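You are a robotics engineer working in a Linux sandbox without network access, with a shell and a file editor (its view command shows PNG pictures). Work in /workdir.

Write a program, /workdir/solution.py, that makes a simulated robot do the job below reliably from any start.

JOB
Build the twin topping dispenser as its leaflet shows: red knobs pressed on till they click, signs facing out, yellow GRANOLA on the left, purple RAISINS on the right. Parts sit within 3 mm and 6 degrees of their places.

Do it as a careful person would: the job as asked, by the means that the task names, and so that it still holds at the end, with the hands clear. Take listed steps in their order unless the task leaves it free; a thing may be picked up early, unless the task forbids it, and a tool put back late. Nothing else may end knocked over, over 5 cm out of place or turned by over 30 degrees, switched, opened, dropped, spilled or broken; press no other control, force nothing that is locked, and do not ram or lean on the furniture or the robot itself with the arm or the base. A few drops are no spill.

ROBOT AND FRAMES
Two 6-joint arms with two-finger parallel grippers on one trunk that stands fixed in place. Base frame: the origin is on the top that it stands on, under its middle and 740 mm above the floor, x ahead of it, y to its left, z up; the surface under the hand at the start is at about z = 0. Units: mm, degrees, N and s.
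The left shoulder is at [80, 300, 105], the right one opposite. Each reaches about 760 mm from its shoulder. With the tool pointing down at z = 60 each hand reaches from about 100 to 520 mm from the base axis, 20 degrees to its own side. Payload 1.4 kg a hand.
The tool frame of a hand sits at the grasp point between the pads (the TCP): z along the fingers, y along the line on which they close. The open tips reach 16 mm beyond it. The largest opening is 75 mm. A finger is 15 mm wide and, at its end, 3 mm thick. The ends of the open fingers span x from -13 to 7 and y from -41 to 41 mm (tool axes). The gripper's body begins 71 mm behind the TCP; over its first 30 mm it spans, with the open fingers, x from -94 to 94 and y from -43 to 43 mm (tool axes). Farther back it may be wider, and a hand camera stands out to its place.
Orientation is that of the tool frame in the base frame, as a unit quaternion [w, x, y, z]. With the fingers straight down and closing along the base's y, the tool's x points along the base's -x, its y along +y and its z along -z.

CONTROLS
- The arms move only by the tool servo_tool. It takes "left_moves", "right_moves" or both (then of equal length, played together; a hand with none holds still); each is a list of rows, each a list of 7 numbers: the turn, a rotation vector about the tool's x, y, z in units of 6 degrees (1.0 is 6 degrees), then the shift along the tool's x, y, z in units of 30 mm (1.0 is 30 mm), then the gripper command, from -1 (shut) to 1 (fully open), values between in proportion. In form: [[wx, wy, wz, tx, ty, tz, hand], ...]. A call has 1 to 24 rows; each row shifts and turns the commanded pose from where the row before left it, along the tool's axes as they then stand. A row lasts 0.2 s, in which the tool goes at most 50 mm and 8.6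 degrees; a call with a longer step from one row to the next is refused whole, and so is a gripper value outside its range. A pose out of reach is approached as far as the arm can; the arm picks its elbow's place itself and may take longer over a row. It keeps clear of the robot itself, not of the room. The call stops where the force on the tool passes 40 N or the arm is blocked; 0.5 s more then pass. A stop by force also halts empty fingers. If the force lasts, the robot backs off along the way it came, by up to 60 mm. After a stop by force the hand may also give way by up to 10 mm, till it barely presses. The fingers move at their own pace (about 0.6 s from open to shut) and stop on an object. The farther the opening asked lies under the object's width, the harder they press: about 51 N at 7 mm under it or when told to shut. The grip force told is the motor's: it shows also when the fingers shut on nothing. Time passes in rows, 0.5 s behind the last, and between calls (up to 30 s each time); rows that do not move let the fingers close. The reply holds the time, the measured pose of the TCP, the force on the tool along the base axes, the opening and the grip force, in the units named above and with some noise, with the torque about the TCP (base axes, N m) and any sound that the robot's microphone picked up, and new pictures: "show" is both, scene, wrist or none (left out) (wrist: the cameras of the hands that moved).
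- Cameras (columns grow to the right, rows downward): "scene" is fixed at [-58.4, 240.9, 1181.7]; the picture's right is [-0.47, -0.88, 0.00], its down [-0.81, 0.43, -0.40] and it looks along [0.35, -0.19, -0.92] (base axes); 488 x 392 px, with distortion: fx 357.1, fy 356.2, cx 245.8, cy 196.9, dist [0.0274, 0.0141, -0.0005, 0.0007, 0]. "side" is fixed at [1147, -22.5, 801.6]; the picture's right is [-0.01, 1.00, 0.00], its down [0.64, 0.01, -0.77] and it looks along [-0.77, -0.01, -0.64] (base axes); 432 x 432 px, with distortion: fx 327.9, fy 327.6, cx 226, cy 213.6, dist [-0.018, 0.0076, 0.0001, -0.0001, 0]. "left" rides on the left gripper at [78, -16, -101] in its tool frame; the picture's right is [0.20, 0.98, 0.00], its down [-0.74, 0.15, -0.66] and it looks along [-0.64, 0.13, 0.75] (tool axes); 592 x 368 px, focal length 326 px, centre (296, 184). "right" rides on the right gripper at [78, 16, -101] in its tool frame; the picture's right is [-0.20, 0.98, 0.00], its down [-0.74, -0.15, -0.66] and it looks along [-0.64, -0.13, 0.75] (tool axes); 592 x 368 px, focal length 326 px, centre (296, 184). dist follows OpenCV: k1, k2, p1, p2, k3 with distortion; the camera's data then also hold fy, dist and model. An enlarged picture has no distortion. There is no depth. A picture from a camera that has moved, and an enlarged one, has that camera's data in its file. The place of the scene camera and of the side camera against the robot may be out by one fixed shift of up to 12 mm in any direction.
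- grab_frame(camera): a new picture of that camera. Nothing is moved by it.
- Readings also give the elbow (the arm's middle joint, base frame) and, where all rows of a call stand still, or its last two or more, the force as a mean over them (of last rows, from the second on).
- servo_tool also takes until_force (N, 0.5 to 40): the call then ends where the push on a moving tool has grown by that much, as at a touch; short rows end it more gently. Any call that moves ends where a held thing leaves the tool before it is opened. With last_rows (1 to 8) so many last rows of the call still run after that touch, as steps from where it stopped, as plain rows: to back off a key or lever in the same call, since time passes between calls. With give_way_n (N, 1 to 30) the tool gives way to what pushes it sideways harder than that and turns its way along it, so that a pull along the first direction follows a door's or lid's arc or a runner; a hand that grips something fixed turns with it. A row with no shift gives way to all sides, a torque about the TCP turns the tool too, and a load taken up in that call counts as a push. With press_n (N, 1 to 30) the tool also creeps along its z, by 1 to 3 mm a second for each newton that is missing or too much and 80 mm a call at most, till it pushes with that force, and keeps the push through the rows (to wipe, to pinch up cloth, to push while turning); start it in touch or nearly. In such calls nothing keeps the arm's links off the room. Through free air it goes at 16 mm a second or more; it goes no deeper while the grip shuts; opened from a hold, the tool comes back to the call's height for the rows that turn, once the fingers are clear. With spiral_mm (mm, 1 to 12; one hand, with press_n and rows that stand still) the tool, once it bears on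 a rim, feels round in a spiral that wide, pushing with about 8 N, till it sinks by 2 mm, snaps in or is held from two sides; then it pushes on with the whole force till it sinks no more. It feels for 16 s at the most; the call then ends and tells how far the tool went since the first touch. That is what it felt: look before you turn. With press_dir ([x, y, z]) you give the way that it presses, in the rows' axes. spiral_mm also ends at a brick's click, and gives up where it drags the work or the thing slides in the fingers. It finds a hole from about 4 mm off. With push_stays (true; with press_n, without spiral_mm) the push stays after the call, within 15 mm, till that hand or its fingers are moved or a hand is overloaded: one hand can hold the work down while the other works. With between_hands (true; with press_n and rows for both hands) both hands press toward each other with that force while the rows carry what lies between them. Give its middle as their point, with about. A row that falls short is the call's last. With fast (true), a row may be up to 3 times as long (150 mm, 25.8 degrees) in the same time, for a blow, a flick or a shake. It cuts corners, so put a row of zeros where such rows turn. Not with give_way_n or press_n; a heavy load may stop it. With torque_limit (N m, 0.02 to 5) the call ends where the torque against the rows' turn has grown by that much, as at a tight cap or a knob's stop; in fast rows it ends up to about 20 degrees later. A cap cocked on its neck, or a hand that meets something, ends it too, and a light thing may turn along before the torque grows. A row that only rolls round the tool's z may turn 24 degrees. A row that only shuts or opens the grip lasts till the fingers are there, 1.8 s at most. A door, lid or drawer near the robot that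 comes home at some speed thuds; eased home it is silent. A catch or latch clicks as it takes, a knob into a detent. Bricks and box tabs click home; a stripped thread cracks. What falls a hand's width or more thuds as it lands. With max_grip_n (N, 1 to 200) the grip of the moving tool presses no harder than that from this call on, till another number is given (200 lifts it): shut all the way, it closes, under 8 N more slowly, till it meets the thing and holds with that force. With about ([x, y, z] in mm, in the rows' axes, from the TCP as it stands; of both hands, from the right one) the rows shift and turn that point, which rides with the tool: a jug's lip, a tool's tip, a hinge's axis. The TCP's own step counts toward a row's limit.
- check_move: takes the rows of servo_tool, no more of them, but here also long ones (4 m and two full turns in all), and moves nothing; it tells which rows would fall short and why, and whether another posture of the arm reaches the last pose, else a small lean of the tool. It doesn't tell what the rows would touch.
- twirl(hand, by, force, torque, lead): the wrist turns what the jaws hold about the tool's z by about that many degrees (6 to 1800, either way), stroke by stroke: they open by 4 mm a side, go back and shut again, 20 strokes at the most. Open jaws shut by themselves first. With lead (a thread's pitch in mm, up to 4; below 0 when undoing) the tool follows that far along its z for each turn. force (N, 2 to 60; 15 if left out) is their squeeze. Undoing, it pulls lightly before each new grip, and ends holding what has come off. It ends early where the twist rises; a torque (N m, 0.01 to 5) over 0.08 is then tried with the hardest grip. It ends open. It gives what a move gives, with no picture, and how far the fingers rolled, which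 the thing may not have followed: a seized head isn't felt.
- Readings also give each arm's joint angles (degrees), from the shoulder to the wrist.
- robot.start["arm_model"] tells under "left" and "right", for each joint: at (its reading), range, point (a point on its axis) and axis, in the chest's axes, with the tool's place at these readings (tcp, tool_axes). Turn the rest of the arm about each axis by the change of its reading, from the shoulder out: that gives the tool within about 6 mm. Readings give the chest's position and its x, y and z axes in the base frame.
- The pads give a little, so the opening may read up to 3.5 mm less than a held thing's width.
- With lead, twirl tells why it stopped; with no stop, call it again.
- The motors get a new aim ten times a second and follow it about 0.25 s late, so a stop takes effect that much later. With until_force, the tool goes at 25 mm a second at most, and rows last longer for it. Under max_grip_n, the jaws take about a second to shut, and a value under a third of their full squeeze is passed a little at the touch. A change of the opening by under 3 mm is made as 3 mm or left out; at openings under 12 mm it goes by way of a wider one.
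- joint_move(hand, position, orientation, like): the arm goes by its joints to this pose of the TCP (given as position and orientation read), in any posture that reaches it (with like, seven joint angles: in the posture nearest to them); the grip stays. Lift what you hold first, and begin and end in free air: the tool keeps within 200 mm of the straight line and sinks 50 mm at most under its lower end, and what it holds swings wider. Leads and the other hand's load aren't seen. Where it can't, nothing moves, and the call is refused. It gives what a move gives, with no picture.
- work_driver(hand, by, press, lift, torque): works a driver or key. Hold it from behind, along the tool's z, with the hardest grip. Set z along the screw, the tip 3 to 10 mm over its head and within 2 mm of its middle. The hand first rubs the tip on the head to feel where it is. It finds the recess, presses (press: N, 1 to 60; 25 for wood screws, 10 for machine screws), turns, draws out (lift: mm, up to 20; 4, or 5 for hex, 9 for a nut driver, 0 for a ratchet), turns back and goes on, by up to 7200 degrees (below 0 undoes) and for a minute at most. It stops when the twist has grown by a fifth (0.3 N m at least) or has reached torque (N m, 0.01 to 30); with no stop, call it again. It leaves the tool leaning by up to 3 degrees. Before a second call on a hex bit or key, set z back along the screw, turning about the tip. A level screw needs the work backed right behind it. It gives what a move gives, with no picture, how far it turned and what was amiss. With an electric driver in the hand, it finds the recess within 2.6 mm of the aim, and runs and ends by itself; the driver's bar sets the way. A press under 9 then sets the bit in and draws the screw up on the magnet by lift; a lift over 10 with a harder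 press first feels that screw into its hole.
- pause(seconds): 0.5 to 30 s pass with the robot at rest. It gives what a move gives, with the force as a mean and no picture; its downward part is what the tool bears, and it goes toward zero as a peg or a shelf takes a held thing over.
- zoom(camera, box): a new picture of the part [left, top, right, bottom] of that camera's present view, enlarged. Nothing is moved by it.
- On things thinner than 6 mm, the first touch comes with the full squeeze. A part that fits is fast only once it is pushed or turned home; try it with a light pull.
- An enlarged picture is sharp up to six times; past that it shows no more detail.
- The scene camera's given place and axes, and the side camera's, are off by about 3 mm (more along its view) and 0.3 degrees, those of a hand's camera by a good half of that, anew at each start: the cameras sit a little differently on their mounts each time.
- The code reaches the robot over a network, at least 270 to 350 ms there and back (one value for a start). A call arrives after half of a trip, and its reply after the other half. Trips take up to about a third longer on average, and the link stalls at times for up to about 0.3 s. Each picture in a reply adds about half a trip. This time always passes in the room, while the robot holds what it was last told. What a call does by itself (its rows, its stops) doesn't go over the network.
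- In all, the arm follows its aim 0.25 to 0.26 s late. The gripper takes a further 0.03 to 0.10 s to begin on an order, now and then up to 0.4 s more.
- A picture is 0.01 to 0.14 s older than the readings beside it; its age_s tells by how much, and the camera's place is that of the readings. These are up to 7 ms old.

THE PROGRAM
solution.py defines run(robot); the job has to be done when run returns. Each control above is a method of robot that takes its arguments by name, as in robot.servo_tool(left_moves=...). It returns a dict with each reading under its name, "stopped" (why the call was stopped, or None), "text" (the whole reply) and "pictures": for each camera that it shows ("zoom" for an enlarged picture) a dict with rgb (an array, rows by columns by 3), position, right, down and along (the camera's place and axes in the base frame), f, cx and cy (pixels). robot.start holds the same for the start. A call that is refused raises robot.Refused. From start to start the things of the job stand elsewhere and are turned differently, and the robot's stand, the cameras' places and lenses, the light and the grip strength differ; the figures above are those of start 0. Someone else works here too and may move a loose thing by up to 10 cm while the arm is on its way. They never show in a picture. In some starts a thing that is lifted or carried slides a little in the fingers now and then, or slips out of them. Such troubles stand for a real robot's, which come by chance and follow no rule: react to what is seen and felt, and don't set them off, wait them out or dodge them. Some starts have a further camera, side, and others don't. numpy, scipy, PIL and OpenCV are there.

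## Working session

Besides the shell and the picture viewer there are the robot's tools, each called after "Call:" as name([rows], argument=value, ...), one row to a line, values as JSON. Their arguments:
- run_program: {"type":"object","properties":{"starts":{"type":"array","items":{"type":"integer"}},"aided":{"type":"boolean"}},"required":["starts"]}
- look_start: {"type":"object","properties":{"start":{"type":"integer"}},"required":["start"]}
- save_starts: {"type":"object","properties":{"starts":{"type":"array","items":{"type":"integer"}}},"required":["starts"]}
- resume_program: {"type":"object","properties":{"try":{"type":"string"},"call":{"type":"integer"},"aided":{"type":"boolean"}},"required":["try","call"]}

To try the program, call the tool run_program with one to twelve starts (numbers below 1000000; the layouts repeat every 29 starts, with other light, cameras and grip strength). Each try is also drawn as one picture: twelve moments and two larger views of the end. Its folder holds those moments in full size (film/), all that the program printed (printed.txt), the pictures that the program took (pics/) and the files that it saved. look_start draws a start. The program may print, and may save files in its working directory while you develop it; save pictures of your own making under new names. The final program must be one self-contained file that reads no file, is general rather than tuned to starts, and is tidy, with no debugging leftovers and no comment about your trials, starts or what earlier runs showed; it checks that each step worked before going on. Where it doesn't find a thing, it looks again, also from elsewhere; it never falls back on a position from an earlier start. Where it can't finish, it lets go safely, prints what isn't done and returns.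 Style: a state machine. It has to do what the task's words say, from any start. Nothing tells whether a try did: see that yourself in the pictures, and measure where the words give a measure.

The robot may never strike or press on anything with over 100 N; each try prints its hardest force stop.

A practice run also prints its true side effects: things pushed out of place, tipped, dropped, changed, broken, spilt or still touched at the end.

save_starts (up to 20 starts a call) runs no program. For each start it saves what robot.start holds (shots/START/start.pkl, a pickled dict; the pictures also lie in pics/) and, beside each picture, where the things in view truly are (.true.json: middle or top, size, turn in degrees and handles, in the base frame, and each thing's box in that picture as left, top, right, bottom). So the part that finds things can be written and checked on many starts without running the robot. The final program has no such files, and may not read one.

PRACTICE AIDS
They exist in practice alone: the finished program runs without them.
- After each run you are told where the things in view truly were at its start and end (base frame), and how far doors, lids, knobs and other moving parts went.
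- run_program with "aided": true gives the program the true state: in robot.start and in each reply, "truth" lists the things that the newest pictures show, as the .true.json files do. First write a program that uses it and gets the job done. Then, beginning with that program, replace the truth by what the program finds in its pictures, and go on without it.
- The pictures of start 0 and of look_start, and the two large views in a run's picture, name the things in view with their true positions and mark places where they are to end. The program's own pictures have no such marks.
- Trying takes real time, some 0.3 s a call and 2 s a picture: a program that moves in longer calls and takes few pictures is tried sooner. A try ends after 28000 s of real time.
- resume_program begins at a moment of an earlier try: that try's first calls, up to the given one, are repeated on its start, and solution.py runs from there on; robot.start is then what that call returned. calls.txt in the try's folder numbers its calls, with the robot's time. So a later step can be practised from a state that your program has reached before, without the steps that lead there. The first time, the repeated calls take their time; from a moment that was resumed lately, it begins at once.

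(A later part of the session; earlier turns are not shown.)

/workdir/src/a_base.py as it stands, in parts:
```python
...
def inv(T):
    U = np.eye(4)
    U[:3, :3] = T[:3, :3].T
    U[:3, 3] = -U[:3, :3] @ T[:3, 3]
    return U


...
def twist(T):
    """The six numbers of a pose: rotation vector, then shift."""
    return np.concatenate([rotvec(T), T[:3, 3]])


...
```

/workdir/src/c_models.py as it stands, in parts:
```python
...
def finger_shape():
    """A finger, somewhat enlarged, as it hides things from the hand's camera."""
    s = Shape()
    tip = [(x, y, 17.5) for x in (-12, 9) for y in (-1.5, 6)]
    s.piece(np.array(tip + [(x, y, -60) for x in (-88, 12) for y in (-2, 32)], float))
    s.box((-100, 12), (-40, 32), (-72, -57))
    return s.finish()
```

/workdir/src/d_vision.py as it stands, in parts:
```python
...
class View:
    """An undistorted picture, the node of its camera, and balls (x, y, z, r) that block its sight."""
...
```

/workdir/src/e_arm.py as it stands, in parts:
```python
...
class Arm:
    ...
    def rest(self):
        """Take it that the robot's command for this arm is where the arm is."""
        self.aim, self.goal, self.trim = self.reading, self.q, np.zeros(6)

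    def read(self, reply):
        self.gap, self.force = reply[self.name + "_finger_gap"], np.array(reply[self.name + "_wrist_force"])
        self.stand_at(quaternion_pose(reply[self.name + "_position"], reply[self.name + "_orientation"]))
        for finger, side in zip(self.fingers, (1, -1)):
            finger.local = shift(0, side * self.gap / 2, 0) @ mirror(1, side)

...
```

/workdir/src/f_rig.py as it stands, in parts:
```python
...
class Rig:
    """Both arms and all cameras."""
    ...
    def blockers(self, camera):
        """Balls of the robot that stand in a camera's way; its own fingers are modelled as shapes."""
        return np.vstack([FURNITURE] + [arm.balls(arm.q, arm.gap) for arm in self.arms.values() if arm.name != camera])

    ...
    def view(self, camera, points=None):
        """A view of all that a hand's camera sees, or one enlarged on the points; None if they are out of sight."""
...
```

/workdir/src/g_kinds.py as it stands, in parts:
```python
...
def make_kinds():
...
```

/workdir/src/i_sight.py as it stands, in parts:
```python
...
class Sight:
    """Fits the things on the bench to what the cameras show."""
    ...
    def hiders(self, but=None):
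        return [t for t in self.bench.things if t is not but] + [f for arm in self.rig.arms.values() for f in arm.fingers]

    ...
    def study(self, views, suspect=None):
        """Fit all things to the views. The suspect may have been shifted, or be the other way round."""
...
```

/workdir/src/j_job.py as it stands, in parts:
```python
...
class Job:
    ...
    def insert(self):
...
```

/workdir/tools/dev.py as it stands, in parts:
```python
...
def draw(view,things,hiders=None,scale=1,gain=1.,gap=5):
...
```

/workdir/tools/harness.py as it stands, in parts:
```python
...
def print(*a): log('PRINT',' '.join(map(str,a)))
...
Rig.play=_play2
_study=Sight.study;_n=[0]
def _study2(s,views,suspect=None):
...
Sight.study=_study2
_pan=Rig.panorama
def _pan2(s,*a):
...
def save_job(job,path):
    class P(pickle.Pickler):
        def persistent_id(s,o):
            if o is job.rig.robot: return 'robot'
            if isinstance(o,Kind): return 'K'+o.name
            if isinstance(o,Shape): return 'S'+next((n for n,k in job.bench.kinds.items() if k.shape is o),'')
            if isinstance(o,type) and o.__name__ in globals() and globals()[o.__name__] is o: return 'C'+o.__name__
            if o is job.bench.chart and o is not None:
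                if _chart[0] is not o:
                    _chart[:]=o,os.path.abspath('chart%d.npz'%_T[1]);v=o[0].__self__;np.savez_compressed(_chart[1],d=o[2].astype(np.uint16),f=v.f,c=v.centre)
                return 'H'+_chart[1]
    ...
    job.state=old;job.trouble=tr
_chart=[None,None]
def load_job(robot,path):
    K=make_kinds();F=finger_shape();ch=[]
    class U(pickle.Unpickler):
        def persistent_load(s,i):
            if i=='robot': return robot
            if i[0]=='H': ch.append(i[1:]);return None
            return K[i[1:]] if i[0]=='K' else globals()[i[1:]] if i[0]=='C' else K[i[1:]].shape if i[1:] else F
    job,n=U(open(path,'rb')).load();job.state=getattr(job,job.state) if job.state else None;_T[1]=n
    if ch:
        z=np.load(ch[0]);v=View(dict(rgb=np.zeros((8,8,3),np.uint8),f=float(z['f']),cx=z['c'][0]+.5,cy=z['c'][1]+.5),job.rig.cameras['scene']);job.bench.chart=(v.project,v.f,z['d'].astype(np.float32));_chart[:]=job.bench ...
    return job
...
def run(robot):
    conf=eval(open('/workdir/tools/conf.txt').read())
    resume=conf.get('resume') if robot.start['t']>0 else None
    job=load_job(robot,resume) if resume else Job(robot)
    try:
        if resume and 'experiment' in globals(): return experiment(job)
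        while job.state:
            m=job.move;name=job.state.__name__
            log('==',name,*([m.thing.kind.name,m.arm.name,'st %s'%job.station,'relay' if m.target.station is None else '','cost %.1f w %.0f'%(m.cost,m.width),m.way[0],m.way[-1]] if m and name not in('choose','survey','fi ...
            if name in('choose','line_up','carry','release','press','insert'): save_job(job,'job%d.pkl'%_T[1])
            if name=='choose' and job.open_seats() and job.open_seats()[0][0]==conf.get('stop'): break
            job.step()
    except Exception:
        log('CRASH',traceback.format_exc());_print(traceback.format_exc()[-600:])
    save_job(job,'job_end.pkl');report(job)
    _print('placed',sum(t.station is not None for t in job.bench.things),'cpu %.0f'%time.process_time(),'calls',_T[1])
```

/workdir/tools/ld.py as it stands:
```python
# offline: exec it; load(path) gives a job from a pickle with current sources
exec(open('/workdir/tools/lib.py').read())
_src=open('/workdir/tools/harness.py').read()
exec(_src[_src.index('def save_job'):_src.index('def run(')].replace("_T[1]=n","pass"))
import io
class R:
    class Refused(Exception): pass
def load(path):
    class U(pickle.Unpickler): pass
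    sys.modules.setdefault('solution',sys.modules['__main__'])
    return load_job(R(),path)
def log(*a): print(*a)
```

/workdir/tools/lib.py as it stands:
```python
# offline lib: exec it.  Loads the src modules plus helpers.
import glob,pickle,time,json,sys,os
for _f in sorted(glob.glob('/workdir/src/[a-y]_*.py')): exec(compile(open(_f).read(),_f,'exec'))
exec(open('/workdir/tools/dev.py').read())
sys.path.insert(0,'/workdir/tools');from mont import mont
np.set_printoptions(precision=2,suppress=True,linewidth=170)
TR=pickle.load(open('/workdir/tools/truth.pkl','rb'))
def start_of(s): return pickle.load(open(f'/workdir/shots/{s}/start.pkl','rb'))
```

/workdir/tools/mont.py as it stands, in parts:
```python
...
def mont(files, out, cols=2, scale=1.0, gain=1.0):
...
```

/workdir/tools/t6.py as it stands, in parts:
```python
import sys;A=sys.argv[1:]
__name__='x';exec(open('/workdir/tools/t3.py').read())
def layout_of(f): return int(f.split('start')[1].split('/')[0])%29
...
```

Call:
run_program(starts=[0,4])

```text
start 0: the program ran to its end; ended at 114 s after 47 calls; force stops 0; side effects: td tray0 is still touched; picture: runs/013_start0/film.png
truly, at the start (base frame, mm): dispenser stand middle [334.0, 2.0, 54.0], turned -93.0 degrees; catch pan middle [353.0, 309.0, 11.0], turned -80.0 degrees; black chute middle [279.0, 196.0, 19.0], turned -69.0 degrees; wheel housing middle [104.0, 75.0, 20.0], turned 23.0 degrees; paddle wheel middle [492.0, 72.0, 21.0], turned -90.0 degrees; clear hopper middle [575.0, 398.0, 53.0], turned -156.0 degrees; granola sign middle [458.0, -7.0, 22.0], turned -102.0 degrees; hopper cover middle [485.0, 195.0, 16.0], turned -90.0 degrees; catch pan middle [406.0, -384.0, 11.0], turned -153.0 degrees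; black chute middle [239.0, -218.0, 19.0], turned 164.0 degrees; wheel housing middle [323.0, -189.0, 20.0], turned 87.0 degrees; paddle wheel middle [480.0, -104.0, 21.0], turned -87.0 degrees; clear hopper middle [620.0, -384.0, 53.0], turned 120.0 degrees; raisins sign middle [509.0, -19.0, 22.0], turned -102.0 degrees; hopper cover middle [485.0, -215.0, 16.0], turned -90.0 degrees; red knob middle [138.0, 177.0, 15.0], turned 55.0 degrees
truly, at the end (base frame, mm): dispenser stand middle [334.0, 2.0, 54.0], turned -93.0 degrees; catch pan middle [350.0, 308.0, 26.0], turned -80.0 degrees; black chute middle [279.0, 196.0, 19.0], turned -69.0 degrees; wheel housing middle [104.0, 75.0, 20.0], turned 23.0 degrees; paddle wheel middle [492.0, 72.0, 21.0], turned -90.0 degrees; clear hopper middle [575.0, 398.0, 53.0], turned -156.0 degrees; granola sign middle [458.0, -7.0, 22.0], turned -102.0 degrees; hopper cover middle [485.0, 195.0, 16.0], turned -90.0 degrees; catch pan middle [406.0, -384.0, 11.0], turned -153.0 degrees; black chute middle [239.0, -218.0, 19.0], turned 164.0 degrees; wheel housing middle [323.0, -189.0, 20.0], turned 87.0 degrees; paddle wheel middle [480.0, -104.0, 21.0], turned -87.0 degrees; clear hopper middle [620.0, -384.0, 53.0], turned 120.0 degrees; raisins sign middle [509.0, -19.0, 22.0], turned -102.0 degrees; hopper cover middle [485.0, -215.0, 16.0], turned -90.0 degrees; red knob middle [138.0, 177.0, 15.0], turned 55.0 degrees
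placed 0 cpu 14 calls 47

start 4: the program ran to its end; ended at 481 s after 363 calls; force stops 0; side effects: td tray1 is still touched; picture: runs/013_start4/film.png
truly, at the start (base frame, mm): dispenser stand middle [342.0, -323.0, 54.0], turned -94.0 degrees; catch pan middle [302.0, 66.0, 11.0], turned -61.0 degrees; black chute middle [165.0, -281.0, 19.0], turned -13.0 degrees; wheel housing middle [234.0, -97.0, 20.0], turned -37.0 degrees; paddle wheel middle [492.0, -212.0, 21.0], turned -89.0 degrees; clear hopper middle [534.0, 55.0, 53.0], turned 99.0 degrees; granola sign middle [460.0, -287.0, 22.0], turned -91.0 degrees; hopper cover middle [401.0, -105.0, 16.0], turned -167.0 degrees; catch pan middle [378.0, -700.0, 11.0], turned 115.0 degrees; black chute middle [213.0, -588.0, 19.0], turned 161.0 degrees; wheel housing middle [337.0, -534.0, 20.0], turned -154.0 degrees; paddle wheel middle [485.0, -410.0, 21.0], turned -90.0 degrees; clear hopper middle [591.0, -628.0, 53.0], turned -178.0 degrees; raisins sign middle [512.0, -288.0, 22.0], turned -91.0 degrees; hopper cover middle [493.0, -509.0, 16.0], turned -178.0 degrees; red knob middle [43.0, -140.0, 15.0], turned -47.0 degrees
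truly, at the end (base frame, mm): dispenser stand middle [366.0, -266.0, 54.0], turned -96.0 degrees; catch pan middle [345.0, -198.0, 21.0], turned -96.0 degrees; black chute middle [165.0, -281.0, 19.0], turned -13.0 degrees; wheel housing middle [234.0, -97.0, 20.0], turned -37.0 degrees; paddle wheel middle [492.0, -212.0, 21.0], turned -89.0 degrees; clear hopper middle [534.0, 55.0, 53.0], turned 99.0 degrees; granola sign middle [460.0, -287.0, 22.0], turned -91.0 degrees; hopper cover middle [411.0, -84.0, 16.0], turned -176.0 degrees; catch pan middle [318.0, -430.0, 101.0], turned -97.0 degrees; black chute middle [213.0, -588.0, 19.0], turned 161.0 degrees; wheel housing middle [337.0, -534.0, 20.0], turned -154.0 degrees; paddle wheel middle [485.0, -410.0, 21.0], turned -90.0 degrees; clear hopper middle [591.0, -628.0, 53.0], turned -178.0 degrees; raisins sign middle [512.0, -288.0, 22.0], turned -91.0 degrees; hopper cover middle [493.0, -509.0, 16.0], turned -178.0 degrees; red knob middle [43.0, -140.0, 15.0], turned -47.0 degrees
placed 1 cpu 44 calls 363
```

```bash
cd /workdir && cut -c1-190 runs/013_start0/log.txt
```

```text
   0.0 c0 == wake cpu 1
   9.0 c2    mv l n34 lag [ 0.3  0.3  0.3 -2.8 -2.7  1.3] F [ 1.3 -1.4 -2.6] gap 75.0
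   9.0 c2    mv r n34 lag [ 0.0  0.1 -0.2 -0.3 -1.4 -0.6] F [-1.7 -2.8  3.5] gap 75.0
   9.0 c2 == survey cpu 1
   9.0 c11   look1 sc 0.2s lea 213/0.57 sta 419/0.48 pan 117/0.55 pan 105/0.50 whe 65/0.59 whe 65/0.56 rac 95/0.57 hou 72/0.72 hou 70/0.69 cov 73/0.67 cov 67/0.62 chu 51/0.60 chu 50/0.58 hop
   9.0 c11 == calibrate cpu 10
  31.0 c13    mv l n34 lag [ 0.2  0.2  0.0 -1.7 -0.4 -1.3] F [0.8 1.1 0.0] gap 75.0
  31.0 c14   look2 le 0.2s lea 29/0.57 sta 390/0.63 pan 102/0.55 cov 63/0.61 chu 68/0.65 hop 113/0.53
  37.0 c15    mv l n22 lag [-0.3 -0.2  0.2 -0.1 -0.4 -0.5] F [-0.2 -0.7 -0.3] gap 75.0
  37.0 c16   look3 le 0.1s sta 235/0.58 pan 68/0.66 hou 59/0.72 cov 51/0.70 chu 67/0.70
  46.9 c18    mv l n38 lag [ 0.5  0.1 -0.2 -0.2 -1.1  0.0] F [ 0.3  0.1 -0.3] gap 75.0
  46.9 c19   look4 le 0.2s lea 29/0.65 sta 221/0.60 pan 40/0.74 whe 73/0.59 whe 63/0.63 rac 76/0.62 cov 28/0.65 chu 51/0.72 hop 84/0.57
  54.7 c21    mv l n26 lag [ 0.1 -0.2 -0.0 -0.7  0.7 -1.0] F [ 0.4 -1.3  1.8] gap 75.0
  54.7 c22   look5 le 0.2s sta 202/0.65 pan 75/0.52 kno 38/0.62 cov 41/0.64 chu 58/0.70 hop 276/0.50
  60.0 c23    mv l n19 lag [ 0.5  0.1 -0.0 -1.9 -0.5  2.9] F [ 0.2 -1.2 -4.0] gap 75.0
  68.5 c25    mv r n34 lag [-0.3  0.1  0.2 -0.2 -0.5 -1.4] F [-0.3 -1.3 -0.9] gap 75.0
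  68.5 c26   look6 ri 0.2s lea 27/0.78 sta 212/0.58 pan 132/0.42 whe 43/0.50 hou 111/0.70 cov 81/0.61
  74.7 c27    mv r n23 lag [ 0.3 -0.2 -0.3 -0.1 -0.5 -0.1] F [ 0.4  0.2 -0.5] gap 75.0
  74.7 c28   look7 ri 0.1s sta 240/0.52 pan 47/0.55 kno 29/0.57 hou 81/0.65 cov 68/0.64 hop 107/0.33
  79.7 c29    mv r n17 lag [-0.1 -0.2  0.2 -0.2 -1.7 -0.2] F [ 1.0 -0.3 -0.5] gap 75.0
  79.7 c30   look8 ri 0.2s lea 41/0.78 sta 76/0.63 pan 58/0.52 hou 93/0.64 cov 69/0.54 chu 69/0.58 hop 335/0.32
  87.7 c32    mv r n28 lag [-0.2 -0.4  0.0  0.3 -0.0 -0.5] F [-0.4  0.8  0.7] gap 75.0
  87.7 c33   look9 ri 0.2s lea 29/0.04 sta 94/0.58 pan 78/0.48 whe 61/0.61 whe 65/0.49 rac 62/0.46 hou 94/0.73 cov 63/0.60 chu 43/0.64
  96.0 c35    mv r n29 lag [-0.0 -0.5 -0.1 -0.3 -1.7  1.5] F [ 0.7  1.8 -4.2] gap 75.0
  96.0 c35 == choose cpu 12
  96.0 c35 == approach pan left st 0  cost 0.4 w 27 [120.0 -20.0  18.0] [0.0 0.0 0.0] cpu 12
 100.4 c36    mv l n16 lag [ 0.2 -0.1  0.1 -2.4  1.3 -1.6] F [ 1.3 -0.6  2.2] gap 45.0
 101.5 c37    mv l n1 lag [ 0.2 -0.2 -0.0 -0.2  0.5 -0.2] F [ 0.4 -0.8  1.1] gap 45.0
 101.5 c38   look10 le 0.1s d [-0.0  0.0  0.1 -0.1 -0.1 -0.0] lea 52/0.66 *pan 95/0.52 cov 85/0.67 hop 274/0.52
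 104.2 c39    mv l n6 lag [ 0.0  0.1 -0.0  0.9 -1.0 -0.2] F [1.3 0.6 0.5] gap 45.0
 104.2 c40   look11 le 0.2s d [-0.0  0.0  0.1 -0.1  0.1  0.0] lea 26/0.42 *pan 141/0.49 cov 73/0.66 chu 54/0.73 hop 273/0.59
 104.2 c40 == grasp pan left st 0  cost 0.4 w 27 [120.0 -20.0  18.0] [0.0 0.0 0.0] cpu 13
 106.4 c41    mv l n4 lag [-0.0 -0.3  0.0  0.7 -0.7 -0.6] F [-0.8 -0.6  1.1] gap 45.0
 108.1 c42    mv l n4 lag [-0.1 -0.1  0.0  2.2 -0.8 -0.8] F [-0.2 -1.0  0.9] gap 45.0
 109.1 c43    mv l n1 lag [-0.1  0.2  0.0  1.0 -0.6  0.6] F [-0.5  0.0 -0.1] gap 45.0
 110.2 c44    mv l n1 lag [-0.1  0.2  0.0  0.6 -0.6  0.9] F [ 0.4 -0.5  0.1] gap 45.0
 111.4 c45    mv l n1 lag [-0.1  0.1  0.1  0.7  0.2  1.3] F [-0.6  0.3 -0.8] gap 27.2
 113.3 c46    mv l n5 lag [-0.1 -0.8  0.2  3.6 -0.3  5.5] F [-0.4 -0.2 -0.7] gap 27.2
 113.3 c47   look12 le 0.2s d [-7.8  1.2 -0.8  0.8  1.8 -5.8] lea 42/0.58 *pan 48/0.59 cov 73/0.69 chu 47/0.67 hop 167/0.63
 113.3 c47 == carry pan left st 0  cost 0.4 w 27 [120.0 -20.0  18.0] [0.0 0.0 0.0] cpu 13
 113.3 c47 PRINT carry: the pan can't be put down
 113.3 c47 == recover pan left st 0  cost inf w 27 [  0.0 -92.0  18.0] [0.0 0.0 0.0] cpu 14
```

```bash
cd /workdir && cat > tools/lk.py <<'E'
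# montage of looks: lk.py rundir cols scale n n n ...
import sys,cv2;sys.path.insert(0,'/workdir/tools');from mont import mont
d,cols,sc=sys.argv[1],int(sys.argv[2]),float(sys.argv[3]);ims=[]
for n in sys.argv[4:]:
    im=cv2.imread(f'/workdir/runs/{d}/look{int(n):03d}.jpg');im=cv2.resize(im,None,fx=sc,fy=sc,interpolation=cv2.INTER_AREA if sc<1 else cv2.INTER_CUBIC)
    cv2.putText(im,n,(3,14),0,.5,(255,255,255),1);ims.append(im)
mont(ims,'/workdir/v/a.png',cols)
E
python tools/lk.py 013_start0 2 1.2 11 12; cut -c1-170 runs/013_start4/log.txt | grep -v " mv " | sed -n 14,75p
```

```text
  94.6 c33 == approach pan right st 0  cost 1.3 w 27 [-120.0  -20.0   40.0] [0.0 0.0 0.0] cpu 13
 102.7 c36   look10 ri 0.1s d [-0.0  0.0 -0.0 -0.3  0.1  0.0] lea 33/0.47 *pan 115/0.46 cov 100/0.73 hop 399/0.46
 106.5 c39   look11 ri 0.1s d [-0.0 -0.0 -0.1 -0.1  0.0  0.0] lea 31/0.59 *pan 130/0.45 cov 68/0.69 hop 52/0.49
 106.5 c39 == grasp pan right st 0  cost 1.3 w 27 [-120.0  -20.0   40.0] [0.0 0.0 0.0] cpu 14
 114.4 c45   look12 ri 0.1s d [-0.5  0.4 -0.7  0.8  0.7  0.6] lea 27/0.70 *pan 62/0.47 cov 67/0.66
 114.4 c45 == carry pan right st 0  cost 1.3 w 27 [-120.0  -20.0   40.0] [0.0 0.0 0.0] cpu 14
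 124.0 c49   look13 ri 0.2s d [-0.1 -0.0  0.1 -0.1 -0.2  0.0] lea 27/0.66 sta 354/0.56 *pan 62/0.57 whe 54/0.47 cov 98/0.70 hop 454/0.43 hop 130/0.41
 126.9 c50 == line_up pan right st 0  cost 1.4 w 27 [-120.0  -20.0   40.0] [0.0 0.0 0.0] cpu 14
 128.0 c54   look14 ri+le+sc 0.4s d [ 0.0 -0.6 -0.4  0.5 -0.2  0.1] sta 998/0.54 *pan 626/0.50 hou 250/0.77 cov 169/0.73 hop 389/0.54 hop 35/0.54
 128.0 c54   miss [-120.0  -20.0   40.0] [1.4 2.3 1.0]
 134.6 c58   look15 ri+le+sc 0.4s d [ 0.4  0.3 -0.0  0.0 -0.2  0.6] lea 27/0.32 sta 1480/0.54 *pan 235/0.38 cov 99/0.69 hop 53/0.43 hop 80/0.47
 134.6 c58   miss [ 0.0 -7.0 40.0] [2.6 2.3 1.1]
 139.9 c64   look16 ri+le+sc 0.4s d [-0.3  0.2 -0.2  0.3 -0.4 -0.2] sta 1417/0.55 *pan 282/0.51 cov 101/0.69 hop 58/0.40 hop 79/0.50
 139.9 c64   miss [ 0.0 -7.0 40.0] [ 1.9 -1.3  0.8]
 145.0 c69   look17 ri+le+sc 0.4s d [-0.2  0.1  0.0 -0.1 -0.3 -0.1] sta 1251/0.49 *pan 387/0.43 cov 95/0.64 chu 64/0.68 hop 48/0.47 hop 122/0.46
 145.0 c69   miss [ 0.0 -7.0 10.0] [0.9 0.1 0.1]
 148.1 c73   look18 ri+le+sc 0.3s d [-0.0 -0.0  0.0 -0.1 -0.1  0.0] sta 1266/0.49 *pan 385/0.43 cov 95/0.64 chu 65/0.68 hop 48/0.46 hop 122/0.45
 148.1 c73   miss [ 0.0 -7.0 10.0] [0.9 0.1 0.1]
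 151.1 c77   look19 ri+le+sc 0.4s d [-0.0 -0.0  0.1 -0.1 -0.1  0.1] sta 1263/0.50 *pan 383/0.43 cov 95/0.64 chu 65/0.68 hop 47/0.46 hop 122/0.45
 151.1 c77   miss [ 0.0 -7.0 10.0] [1.0 0.1 0.2]
 154.4 c81   look20 ri+le+sc 0.4s d [-0.0 -0.0 -0.0 -0.1 -0.2  0.0] sta 1270/0.50 *pan 380/0.44 cov 95/0.64 chu 66/0.67 hop 48/0.46 hop 122/0.47
 154.4 c81   miss [ 0.0 -7.0 10.0] [1.1 0.0 0.2]
 159.8 c87   look21 ri+le+sc 0.4s d [-0.0  0.0  0.0 -0.1 -0.1  0.0] sta 1285/0.51 *pan 378/0.44 cov 95/0.66 chu 67/0.66 hop 54/0.48 hop 120/0.47
 159.8 c87   miss [ 0.0 -7.0 10.0] [ 1.2 -0.1  0.3]
 159.8 c87 == insert pan right st 0  cost 1.4 w 27 [-120.0  -20.0   40.0] [0.0 0.0 0.0] cpu 18
 163.4 c88   miss [ 0.0 -7.0  0.5] [6.4 7.2 2.1]
 164.9 c89 == line_up pan right st 0  cost 1.4 w 27 [-120.0  -20.0   40.0] [0.0 0.0 0.0] cpu 18
 170.4 c94   look22 ri+le+sc 0.4s d [ 0.2  0.3  0.2 -0.1  0.9  0.1] sta 951/0.55 *pan 625/0.50 hou 254/0.73 cov 161/0.69 hop 396/0.53 hop 35/0.60
 170.4 c94   miss [-120.0  -20.0   40.0] [ 2.5 -0.1  0.5]
 177.8 c99   look23 ri+le+sc 0.4s d [ 0.2  0.3  0.5 -0.6 -0.1  0.2] sta 1407/0.57 *pan 249/0.47 cov 105/0.70 hop 76/0.45 hop 76/0.49
 177.8 c99   miss [ 0.0 -7.0 40.0] [2.3 1.5 0.8]
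 182.9 c104   look24 ri+le+sc 0.3s d [-0.2 -0.4  0.1  0.0  0.0 -0.1] sta 1251/0.50 *pan 381/0.44 cov 94/0.66 chu 65/0.67 hop 118/0.46
 182.9 c104   miss [ 0.0 -7.0 10.0] [ 0.8 -0.6  0.6]
 188.0 c110   look25 ri+le+sc 0.3s d [-0.1 -0.1 -0.0  0.1 -0.2 -0.1] sta 1265/0.50 *pan 388/0.43 cov 95/0.66 chu 65/0.66 hop 37/0.51 hop 117/0.46
 188.0 c110   miss [ 0.0 -7.0 10.0] [ 1.1 -0.6  0.4]
 191.0 c114   look26 ri+le+sc 0.3s d [-0.0 -0.0  0.0  0.0  0.0  0.0] sta 1279/0.51 *pan 382/0.46 cov 93/0.66 chu 65/0.67 hop 117/0.46
 191.0 c114   miss [ 0.0 -7.0 10.0] [ 0.7 -0.4  0.2]
 191.0 c114 == insert pan right st 0  cost 1.4 w 27 [-120.0  -20.0   40.0] [0.0 0.0 0.0] cpu 20
 194.5 c115   miss [ 0.0 -7.0  0.5] [0.8 7.3 0.4]
 196.0 c116 == line_up pan right st 0  cost 1.4 w 27 [-120.0  -20.0   40.0] [0.0 0.0 0.0] cpu 20
 201.5 c121   look27 ri+le+sc 0.7s d [-4.7 -1.0 -0.1  0.3 -0.4 -7.0] sta 985/0.55 *pan 614/0.52 hou 253/0.74 cov 158/0.69 hop 392/0.54 hop 32/0.57
 201.5 c121   miss [-120.0  -20.0   40.0] [ 1.5 -6.9  4.9]
 205.8 c125   look28 ri+le+sc 0.4s d [-0.0 -0.0 -0.0  0.1  0.1  0.0] sta 1004/0.54 *pan 654/0.52 hou 245/0.74 cov 170/0.69 hop 392/0.47 hop 32/0.65
 205.8 c125   miss [-120.0  -20.0   40.0] [1.3 1.9 0.3]
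 212.2 c129   look29 ri+le+sc 0.4s d [ 0.6  0.3  0.1 -0.1 -0.1  0.9] lea 26/0.58 sta 1489/0.54 *pan 253/0.43 cov 102/0.68 hop 88/0.42 hop 90/0.52
 212.2 c129   miss [ 0.0 -7.0 40.0] [2.5 3.6 1.2]
 215.5 c133   look30 ri+le+sc 0.4s d [-0.3  0.2 -0.2  0.2 -0.1 -0.3] lea 26/0.50 sta 1462/0.56 *pan 260/0.46 cov 101/0.68 hop 79/0.44 hop 102/0.53
 215.5 c133   miss [ 0.0 -7.0 40.0] [0.8 0.6 0.5]
 221.5 c139   look31 ri+le+sc 0.4s d [-0.1  0.2  0.1 -0.1 -0.0 -0.2] sta 1335/0.51 *pan 399/0.45 cov 94/0.63 chu 74/0.64 hop 64/0.51 hop 112/0.48
 221.5 c139   miss [ 0.0 -7.0 10.0] [0.9 0.2 0.3]
 224.5 c143   look32 ri+le+sc 0.4s d [ 0.0  0.1  0.1 -0.1 -0.0 -0.0] sta 1336/0.51 *pan 399/0.45 cov 94/0.63 chu 74/0.64 hop 63/0.50 hop 113/0.46
 224.5 c143   miss [ 0.0 -7.0 10.0] [0.8 0.1 0.3]
 227.4 c147   look33 ri+le+sc 0.4s d [ 0.0 -0.0  0.0 -0.0 -0.1 -0.0] sta 1335/0.51 *pan 399/0.46 cov 94/0.63 chu 74/0.66 hop 63/0.50 hop 113/0.46
 227.4 c147   miss [ 0.0 -7.0 10.0] [ 0.8 -0.0  0.3]
 230.2 c151   look34 ri+le+sc 0.4s d [-0.0  0.0  0.1 -0.0 -0.0  0.0] sta 1332/0.51 *pan 399/0.46 cov 94/0.63 chu 74/0.65 hop 63/0.51 hop 113/0.45
 230.2 c151   miss [ 0.0 -7.0 10.0] [ 0.7 -0.1  0.4]
 230.2 c151 == insert pan right st 0  cost 1.4 w 27 [-120.0  -20.0   40.0] [0.0 0.0 0.0] cpu 25
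 233.9 c152   miss [ 0.0 -7.0  0.5] [6.3 7.8 1.8]
 235.3 c153 == line_up pan right st 0  cost 1.4 w 27 [-120.0  -20.0   40.0] [0.0 0.0 0.0] cpu 25
 240.0 c157   look35 ri+le+sc 0.4s d [-0.3 -0.5  0.0  0.1  0.3 -0.3] sta 989/0.54 *pan 650/0.49 hou 262/0.74 cov 166/0.65 hop 394/0.46 hop 35/0.66
 240.0 c157   miss [-120.0  -20.0   40.0] [ 2.7 -1.7  1.0]
 242.9 c161   look36 ri+le+sc 0.4s d [-0.1 -0.2 -0.0  0.1  0.1 -0.0] sta 989/0.54 *pan 654/0.51 hou 249/0.73 cov 168/0.68 hop 393/0.45 hop 32/0.64
```

View /workdir/v/a.png

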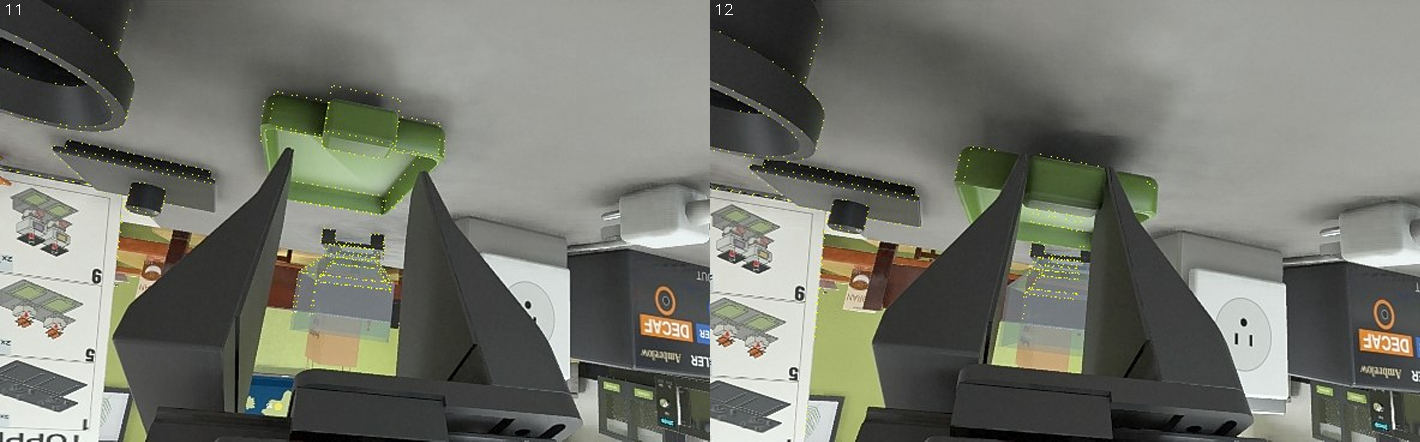

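```bash
cd /workdir && python tools/lk.py 013_start4 1 1.0 26 21; sed -n '/c111 /,/c117 /p' runs/013_start4/log.txt | cut -c1-150;  cut -c1-150 runs/013_start4/log.txt | grep -E "==|PRINT|HEARD|STOP" | sed -n 14,60p | cut -c1-100
```

```text
 191.0 c111    mv r n1 lag [ 0.2 -0.1  0.2 -0.0 -0.1  0.6] F [ 0.1  0.3 -0.8] gap 27.2
 191.0 c114   look26 ri+le+sc 0.3s d [-0.0 -0.0  0.0  0.0  0.0  0.0] sta 1279/0.51 *pan 382/0.46 cov 93/0.66 chu 65/0.67 hop 117/0.46
 191.0 c114   miss [ 0.0 -7.0 10.0] [ 0.7 -0.4  0.2]
 191.0 c114 == insert pan right st 0  cost 1.4 w 27 [-120.0  -20.0   40.0] [0.0 0.0 0.0] cpu 20
 194.5 c115    mv r n4 lag [ 0.1  0.2  0.3  0.5  0.1 -7.0] F [-6.1  0.9  9.5] gap 27.2
 194.5 c115   miss [ 0.0 -7.0  0.5] [0.8 7.3 0.4]
 196.0 c116    mv r n3 lag [0.2 0.1 0.2 0.7 0.4 2.0] F [-1.2  0.7 -0.8] gap 27.2
 196.0 c116 == line_up pan right st 0  cost 1.4 w 27 [-120.0  -20.0   40.0] [0.0 0.0 0.0] cpu 20
 200.5 c117    mv r n18 lag [ 0.1 -0.1 -0.1 -1.6  1.2  1.5] F [-0.2 -0.7 -1.0] gap 26.9
 235.3 c153 == line_up pan right st 0  cost 1.4 w 27 [-120.0  -20.0   40.0] [0.0 0.0 0.0] cpu 25
 271.5 c191 == insert pan right st 0  cost 1.4 w 27 [-120.0  -20.0   40.0] [0.0 0.0 0.0] cpu 28
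 276.7 c193 == line_up pan right st 0  cost 1.4 w 27 [-120.0  -20.0   40.0] [0.0 0.0 0.0] cpu 28
 298.6 c214 == insert pan right st 0  cost 1.4 w 27 [-120.0  -20.0   40.0] [0.0 0.0 0.0] cpu 31
 303.8 c216 == line_up pan right st 0  cost 1.4 w 27 [-120.0  -20.0   40.0] [0.0 0.0 0.0] cpu 31
 329.1 c240 == insert pan right st 0  cost 1.4 w 27 [-120.0  -20.0   40.0] [0.0 0.0 0.0] cpu 33
 335.2 c243 == release pan right st 0  cost 1.4 w 27 [-120.0  -20.0   40.0] [0.0 0.0 0.0] cpu 33
 338.5 c248 PRINT pan 0: 1.1 mm, 0.9 degrees
 338.5 c248 == choose cpu 34
 338.5 c248 == approach pan right st 1 relay cost 11.1 w 2 [ 0.0  0.0 20.0] [0.0 0.0 0.0] cpu 35
 351.5 c254 == grasp pan right st 1 relay cost 11.1 w 2 [ 0.0  0.0 20.0] [0.0 0.0 0.0] cpu 35
 360.3 c261 == carry pan right st 1 relay cost 11.1 w 2 [ 0.0  0.0 20.0] [0.0 0.0 0.0] cpu 35
 368.8 c265 == set_down pan right st 1 relay cost 10.1 w 2 [ 0.0  0.0 20.0] [0.0 0.0 0.0] cpu 36
 375.1 c271 == choose cpu 36
 375.1 c271 == approach pan right st 1  cost 5.5 w 27 [120.0 -20.0  40.0] [0.0 0.0 0.0] cpu 36
 383.8 c275 == grasp pan right st 1  cost 5.5 w 27 [120.0 -20.0  40.0] [0.0 0.0 0.0] cpu 37
 392.6 c282 == carry pan right st 1  cost 5.5 w 27 [120.0 -20.0  40.0] [0.0 0.0 0.0] cpu 37
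 406.2 c287 == line_up pan right st 1  cost 5.1 w 27 [120.0 -20.0  40.0] [0.0 0.0 0.0] cpu 37
 440.0 c325 == insert pan right st 1  cost 5.1 w 27 [120.0 -20.0  40.0] [0.0 0.0 0.0] cpu 41
 444.7 c327 == line_up pan right st 1  cost 5.1 w 27 [120.0 -20.0  40.0] [0.0 0.0 0.0] cpu 41
 479.8 c363 PRINT line_up: the stand isn't where it was
 479.8 c363 == recover pan right st 1  cost 5.1 w 27 [120.0 -20.0  40.0] [0.0 0.0 0.0] cpu 44
```

View /workdir/v/a.png

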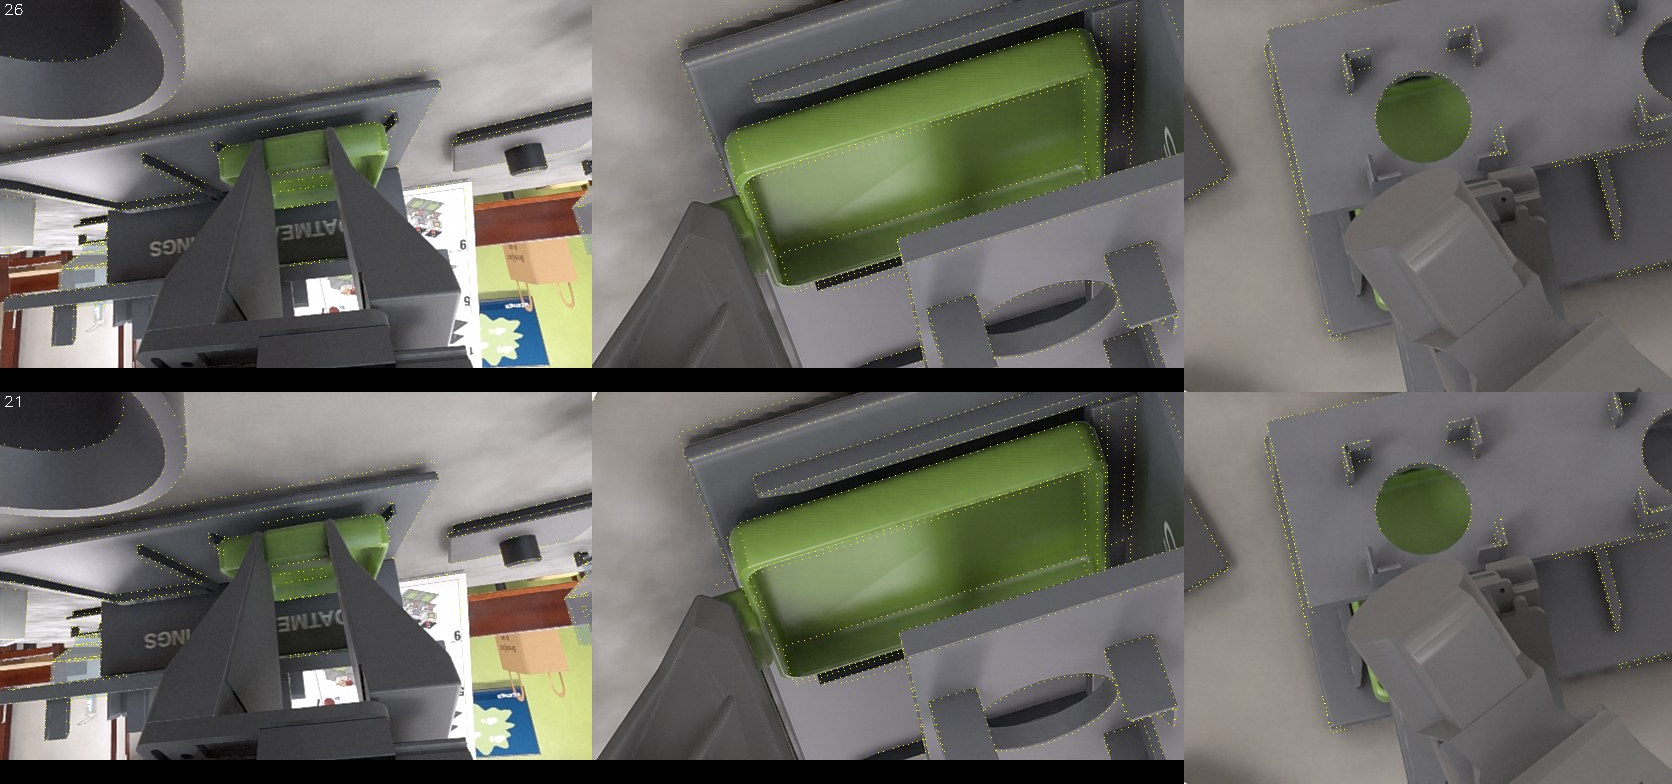

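```bash
cd /workdir && ls runs/013_start4/pics | sed -n 30,50p; du -sh runs/013_start4; df -h . | tail -1; ls old; cat tools/dims.json 2>/dev/null | head -c 1500; cat old/dims.json | tr -d ' \n' | head -c 1800
```

```text
020_left.png
024_left.json
024_left.png
027_left.json
027_left.png
033_right.json
033_right.png
036_right.json
036_right.png
040_right.json
040_right.png
043_right.json
043_right.png
049_right.json
049_right.png
052_right.json
052_right.png
059_right.json
059_right.png
065_right.json
065_right.png
72M	runs/013_start4
/dev/vda        252G  2.3G   79G   3% /
src1
tools1
tools2
{"stand": {"bw": 130, "bl": 78, "ww": 129.5, "wy1": 59.6, "k0": 41.5, "k1": 47, "bt": 9, "w": 130, "wy": 52, "sy0": -36, "sy1": 60, "sz0": 77, "sz1": 85, "sx": 66, "hy": 0, "hr": 23.15, "r0": 41.7, "r1": 46.7, "rt": 45.7, "ry0": -62, "ryc": -50.5, "ry1": 50, "rz": 15, "b0": 30, "b1": 32.5, "b2": 32.2, "bz": 108, "bc": 104.8, "ba": 18.8, "bb": 32.6}, "housing": {"w": 29, "i": 26, "h": 40, "n": 5.5, "nz": 27.2, "nc": 7.3, "ncz": 36.8}, "chute": {"ri": 18.5, "r": 21.7, "z": 27.6, "R": 28.5, "h": 38, "Ri": 25.2, "zi": 27.5}, "wheel": {"r": 5, "R": 8.9, "h": 24.6, "b": 31.5, "f": 52.5, "c": 1.2, "cz": 1.5, "v": 22.9, "l": 22, "t": 1.0}, "knob": {"r": 11.7, "z": 16, "R": 20.5, "zc": 27.3, "Rc": 19, "h": 29}, "cover": {"w": 48, "i": 42.7, "z0": 7, "z1": 10.2, "r": 11.7, "zc": 29, "rc": 10.4, "h": 31}, "pan": {"w": 40, "l": 54.4, "t": 2.4, "c": 4, "fz": 2.4, "h": 15.5, "tw": 13.6, "ty": 70.3, "tz0": 2, "tz1": 20.5}, "sign": {"w": 25, "t": 2, "h": 36}, "rack": {"w": 34.5, "l": 42, "z": 3.5, "s0": 2.5, "s1": 6.7, "s2": 3.8, "h": 13.2, "hc": 11.3, "sw": 28.8}, "hopper": {"W": 48, "n": 29, "t": 2.5, "f": 32.5, "fi": 26, "z0": 12, "z1": 15, "z2": 27.7, "z3": 49.5, "h": 106, "l0": 30, "l1": 32.5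, "l2": 32, "lc": 3, "la": 18.6, "lb": 32.6, "hw": 30, "hy": 55.8, "hz0": 61, "hz1": 64, "hz2": 92.3, "hi": 26.7, "hs": 54, "hl": 21.6}}cat: old/dims.json: No such file or directory
```

```bash
cd /workdir && ls runs/013_start4/pics | grep zoom | sed -n 19,50p | tr '\n' ' '; sed -n 50,56p runs/013_start4/calls.txt; sed -n 110,115p runs/013_start4/calls.txt; ls runs/013_start4/pics | grep png | sed -n 50,62p | tr '\n' ' '
```

```text
069_zoom.json 069_zoom.png 070_zoom.json 070_zoom.png 074_zoom.json 074_zoom.png 075_zoom.json 075_zoom.png 081_zoom.json 081_zoom.png 082_zoom.json 082_zoom.png 087_zoom.json 087_zoom.png 088_zoom.json 088_zoom.png 091_zoom.json 091_zoom.png 092_zoom.json 092_zoom.png 095_zoom.json 095_zoom.png 096_zoom.json 096_zoom.png 100_zoom.json 100_zoom.png 101_zoom.json 101_zoom.png 106_zoom.json 106_zoom.png 107_zoom.json 107_zoom.png 50 126.9 s servo_tool
51 128.0 s servo_tool
52 128.3 s grab_frame
53 128.9 s zoom
54 129.5 s zoom
55 134.6 s servo_tool
56 135.0 s grab_frame
110 189.4 s zoom
111 191.0 s servo_tool
112 191.3 s grab_frame
113 191.8 s zoom
114 192.3 s zoom
115 194.5 s servo_tool
114_right.png 115_zoom.png 116_zoom.png 119_right.png 120_zoom.png 121_zoom.png 125_right.png 126_zoom.png 127_zoom.png 131_right.png 132_zoom.png 133_zoom.png 135_right.png 
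```

```bash
cd /workdir && python - <<'E'
p='tools/harness.py';s=open(p).read()
old=s[s.index("_study=Sight.study"):s.index("_pan=Rig.panorama")]
new='''_study=Sight.study;_n=[0];_job=[None]
def _study2(s,views,suspect=None):
    _n[0]+=1;names={id(c):n for n,c in s.rig.cameras.items()}
    data=[(names[id(v.camera)],cv2.imencode('.jpg',v.rgb,[1,97,cv2.IMWRITE_JPEG_SAMPLING_FACTOR,cv2.IMWRITE_JPEG_SAMPLING_FACTOR_444])[1],v.f,v.centre+.5) for v in views]
    _job[0].looked=(data,suspect);save_job(_job[0],'look%03d.pkl'%_n[0]);_job[0].looked=None
    t0=time.process_time();L=suspect.local if suspect else None
    fit=_study(s,views,suspect)
    log('  look%d'%_n[0],'+'.join(names[id(v.camera)][:2] for v in views),'%.1fs'%(time.process_time()-t0),*(['d',twist(inv(L)@suspect.local),'*%d/%.2f'%(fit.seen[suspect],fit.support[suspect])] if suspect else []),' '.join('%s %d/%.2f'%(t.kind.name[:3],fit.seen[t],fit.support[t]) for t in fit.things if fit.seen[t]>25 and t is not suspect and (fit.support[t]<.36 or t.kind.name=='stand')))
    return fit
Sight.study=_study2
'''
s=s.replace(old,new)
s=s.replace("    try:\n        if resume and","    _job[0]=job\n    try:\n        if resume and")
s=s.replace("            if isinstance(o,Kind)","            if isinstance(o,Site): return 'N' if path.startswith('look') else None\n            if isinstance(o,Kind)")
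s=s.replace("            if i=='robot': return robot\n","            if i=='robot': return robot\n            if i=='N': return None\n")
s=s.replace("    K=make_kinds();F=finger_shape();ch=[]","    if not _KF: _KF.extend((make_kinds(),finger_shape()))\n    K,F=_KF;ch=[]").replace("_chart=[None,None]","_chart=[None,None];_KF=[]")
open(p,'w').write(s)
E
cat >> tools/ld.py <<'E'
def load_look(run,n):
    job=load(f'/workdir/runs/{run}/look{int(n):03d}.pkl');data,suspect=job.looked
    views=[View(dict(rgb=cv2.imdecode(j,1),f=f,cx=c[0],cy=c[1]),job.rig.cameras[name],job.rig.blockers(name)) for name,j,f,c in data]
    return job,views,suspect
E
cat > tools/lk.py <<'E'
# montage of looks (re-fitted with current sources): lk.py rundir cols scale n[:view[:x,y,w,h]] ...   (n with suffix b = before the fit, r = raw)
exec(open('/workdir/tools/ld.py').read())
d,cols,sc=sys.argv[1],int(sys.argv[2]),float(sys.argv[3]);ims=[]
for a in sys.argv[4:]:
    n,*rest=a.split(':');job,views,sus=load_look(d,n.rstrip('br'))
    if n[-1] not in 'br':
        L=sus.local if sus else None;fit=job.sight.study(views,sus)
        if sus: print(n,sus.kind.name,twist(inv(L)@sus.local),fit.seen[sus],round(fit.support[sus],2))
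    for k,v in enumerate(views):
        if rest and str(k) not in rest[0]: continue
        im=draw(v,job.bench.things if n[-1]!='r' else [],job.sight.hiders(),scale=sc,gain=1.3,gap=6)
        if len(rest)>1: x,y,w,h=(int(float(t)*sc) for t in rest[1].split(','));im=im[y:y+h,x:x+w].copy()
        cv2.putText(im,n,(3,14),0,.5,(255,255,255),1);ims.append(im)
mont(ims,'/workdir/v/a.png',cols)
E
python - <<'E'
import cv2,sys;sys.path.insert(0,'/workdir/tools');from mont import mont
g=lambda f:(255*(cv2.imread('/workdir/runs/013_start4/pics/'+f)/255.)**.8).astype('uint8')
mont([cv2.resize(g(f),None,fx=1.4,fy=1.4,interpolation=cv2.INTER_CUBIC) for f in ('115_zoom.png','120_zoom.png')],'/workdir/v/a.png',2)
E
```

```text
(no output)
```

View /workdir/v/a.png

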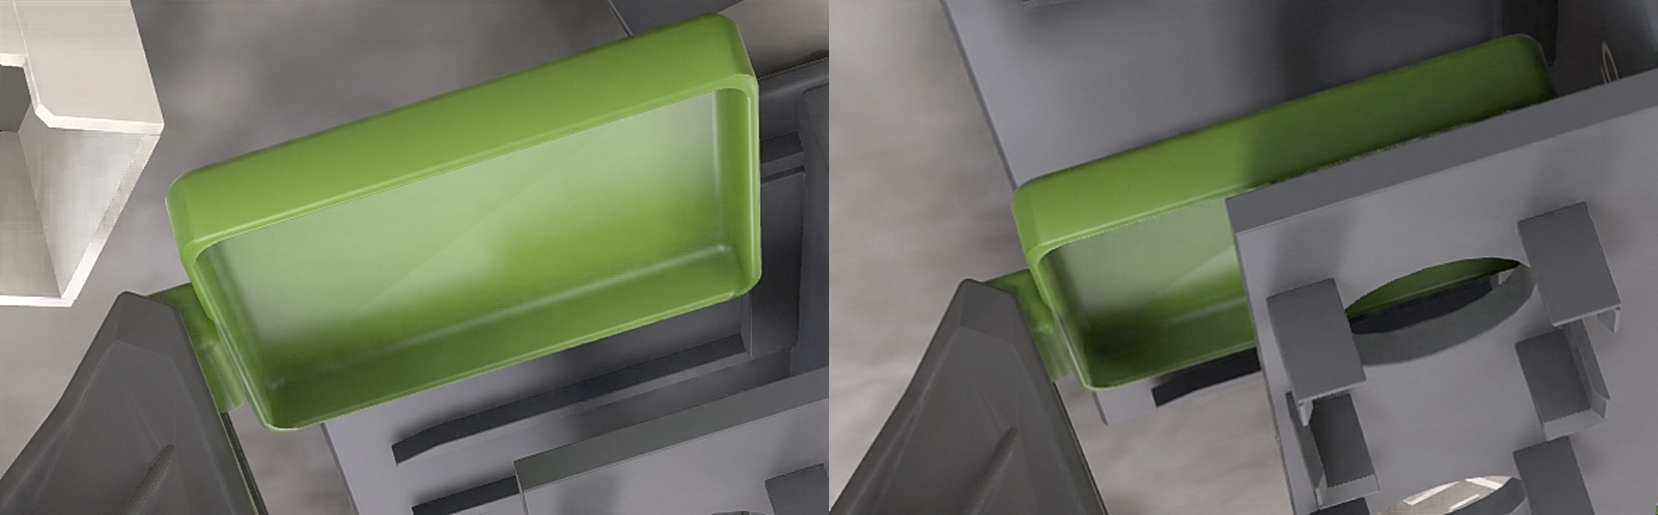

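```bash
cd /workdir && python - <<'E'
import pickle,json,glob
TR=pickle.load(open('tools/truth.pkl','rb'))
for s in (0,4,9):
  print({t['name']:t['size'] for t in TR[s]})
print(TR[0][1])
E
sed -n 1,200p old/tools2/lib.py 2>/dev/null | grep -n "def " ; ls old/tools1 old/tools2
```

```text
{'dispenser stand': [260.0, 156.0, 108.0], 'catch pan': [80.0, 125.0, 22.0], 'black chute': [57.0, 57.0, 38.0], 'wheel housing': [58.0, 58.0, 40.0], 'paddle wheel': [46.0, 41.0, 84.0], 'clear hopper': [96.0, 104.0, 106.0], 'granola sign': [50.0, 4.0, 36.0], 'hopper cover': [96.0, 96.0, 31.0], 'raisins sign': [50.0, 4.0, 36.0], 'red knob': [42.0, 42.0, 29.0]}
{'dispenser stand': [260.0, 156.0, 108.0], 'catch pan': [80.0, 125.0, 22.0], 'black chute': [57.0, 57.0, 38.0], 'wheel housing': [58.0, 58.0, 40.0], 'paddle wheel': [46.0, 41.0, 84.0], 'clear hopper': [96.0, 104.0, 106.0], 'granola sign': [50.0, 4.0, 36.0], 'hopper cover': [96.0, 96.0, 31.0], 'raisins sign': [50.0, 4.0, 36.0], 'red knob': [42.0, 42.0, 29.0]}
{'dispenser stand': [260.0, 156.0, 108.0], 'catch pan': [80.0, 125.0, 22.0], 'black chute': [57.0, 57.0, 38.0], 'wheel housing': [58.0, 58.0, 40.0], 'paddle wheel': [46.0, 41.0, 84.0], 'clear hopper': [96.0, 104.0, 106.0], 'granola sign': [50.0, 4.0, 36.0], 'hopper cover': [96.0, 96.0, 31.0], 'raisins sign': [50.0, 4.0, 36.0], 'red knob': [42.0, 42.0, 29.0]}
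{'name': 'catch pan', 'centre': [353.0, 309.0, 11.0], 'size': [80.0, 125.0, 22.0], 'yaw': -80.0, 'tilt': 0, 'foot_top_z': [0.0, 22.0], 'box': [265, 0, 418, 110]}
7:def loadpic(path):
9:def draw(view,nodes,scale=1,gain=1.3,gap=3,text=None):
22:def aim(view,nodes,reach=60,blur=4,rolls=(0,),others=None):
35:def dimfit(items,dims,kinds,fixed=(),rounds=3,reach=4,sig=2.0,verbose=True):
73:def loaddims():
79:def savedims(d): json.dump({k:{a:round(x,2) for a,x in v.items()} for k,v in d.items()},open('/workdir/tools/dims.json','w'))
old/tools1:
aim.py
armdata.pkl
build.sh
dims.json
dims.py
e1.py
e2.py
e3.py
e4.py
e5.py
e6.py
ex.py
ex2.py
f1.py
f2.py
f3.py
f4.py
f5.py
f6.py
kin.py
lay.py
lib.py
m2.py
models.py
mont.py
plan_view.py
rect.py
truth.pkl
truthnodes.py

old/tools2:
aim.py
dims.py
e1.py
e2.py
e3.py
e4.py
e5.py
e6.py
ex.py
ex2.py
f1.py
f2.py
f3.py
f4.py
f5.py
f6.py
kin.py
lay.py
lib.py
m2.py
models.py
plan_view.py
rect.py
truthnodes.py
```

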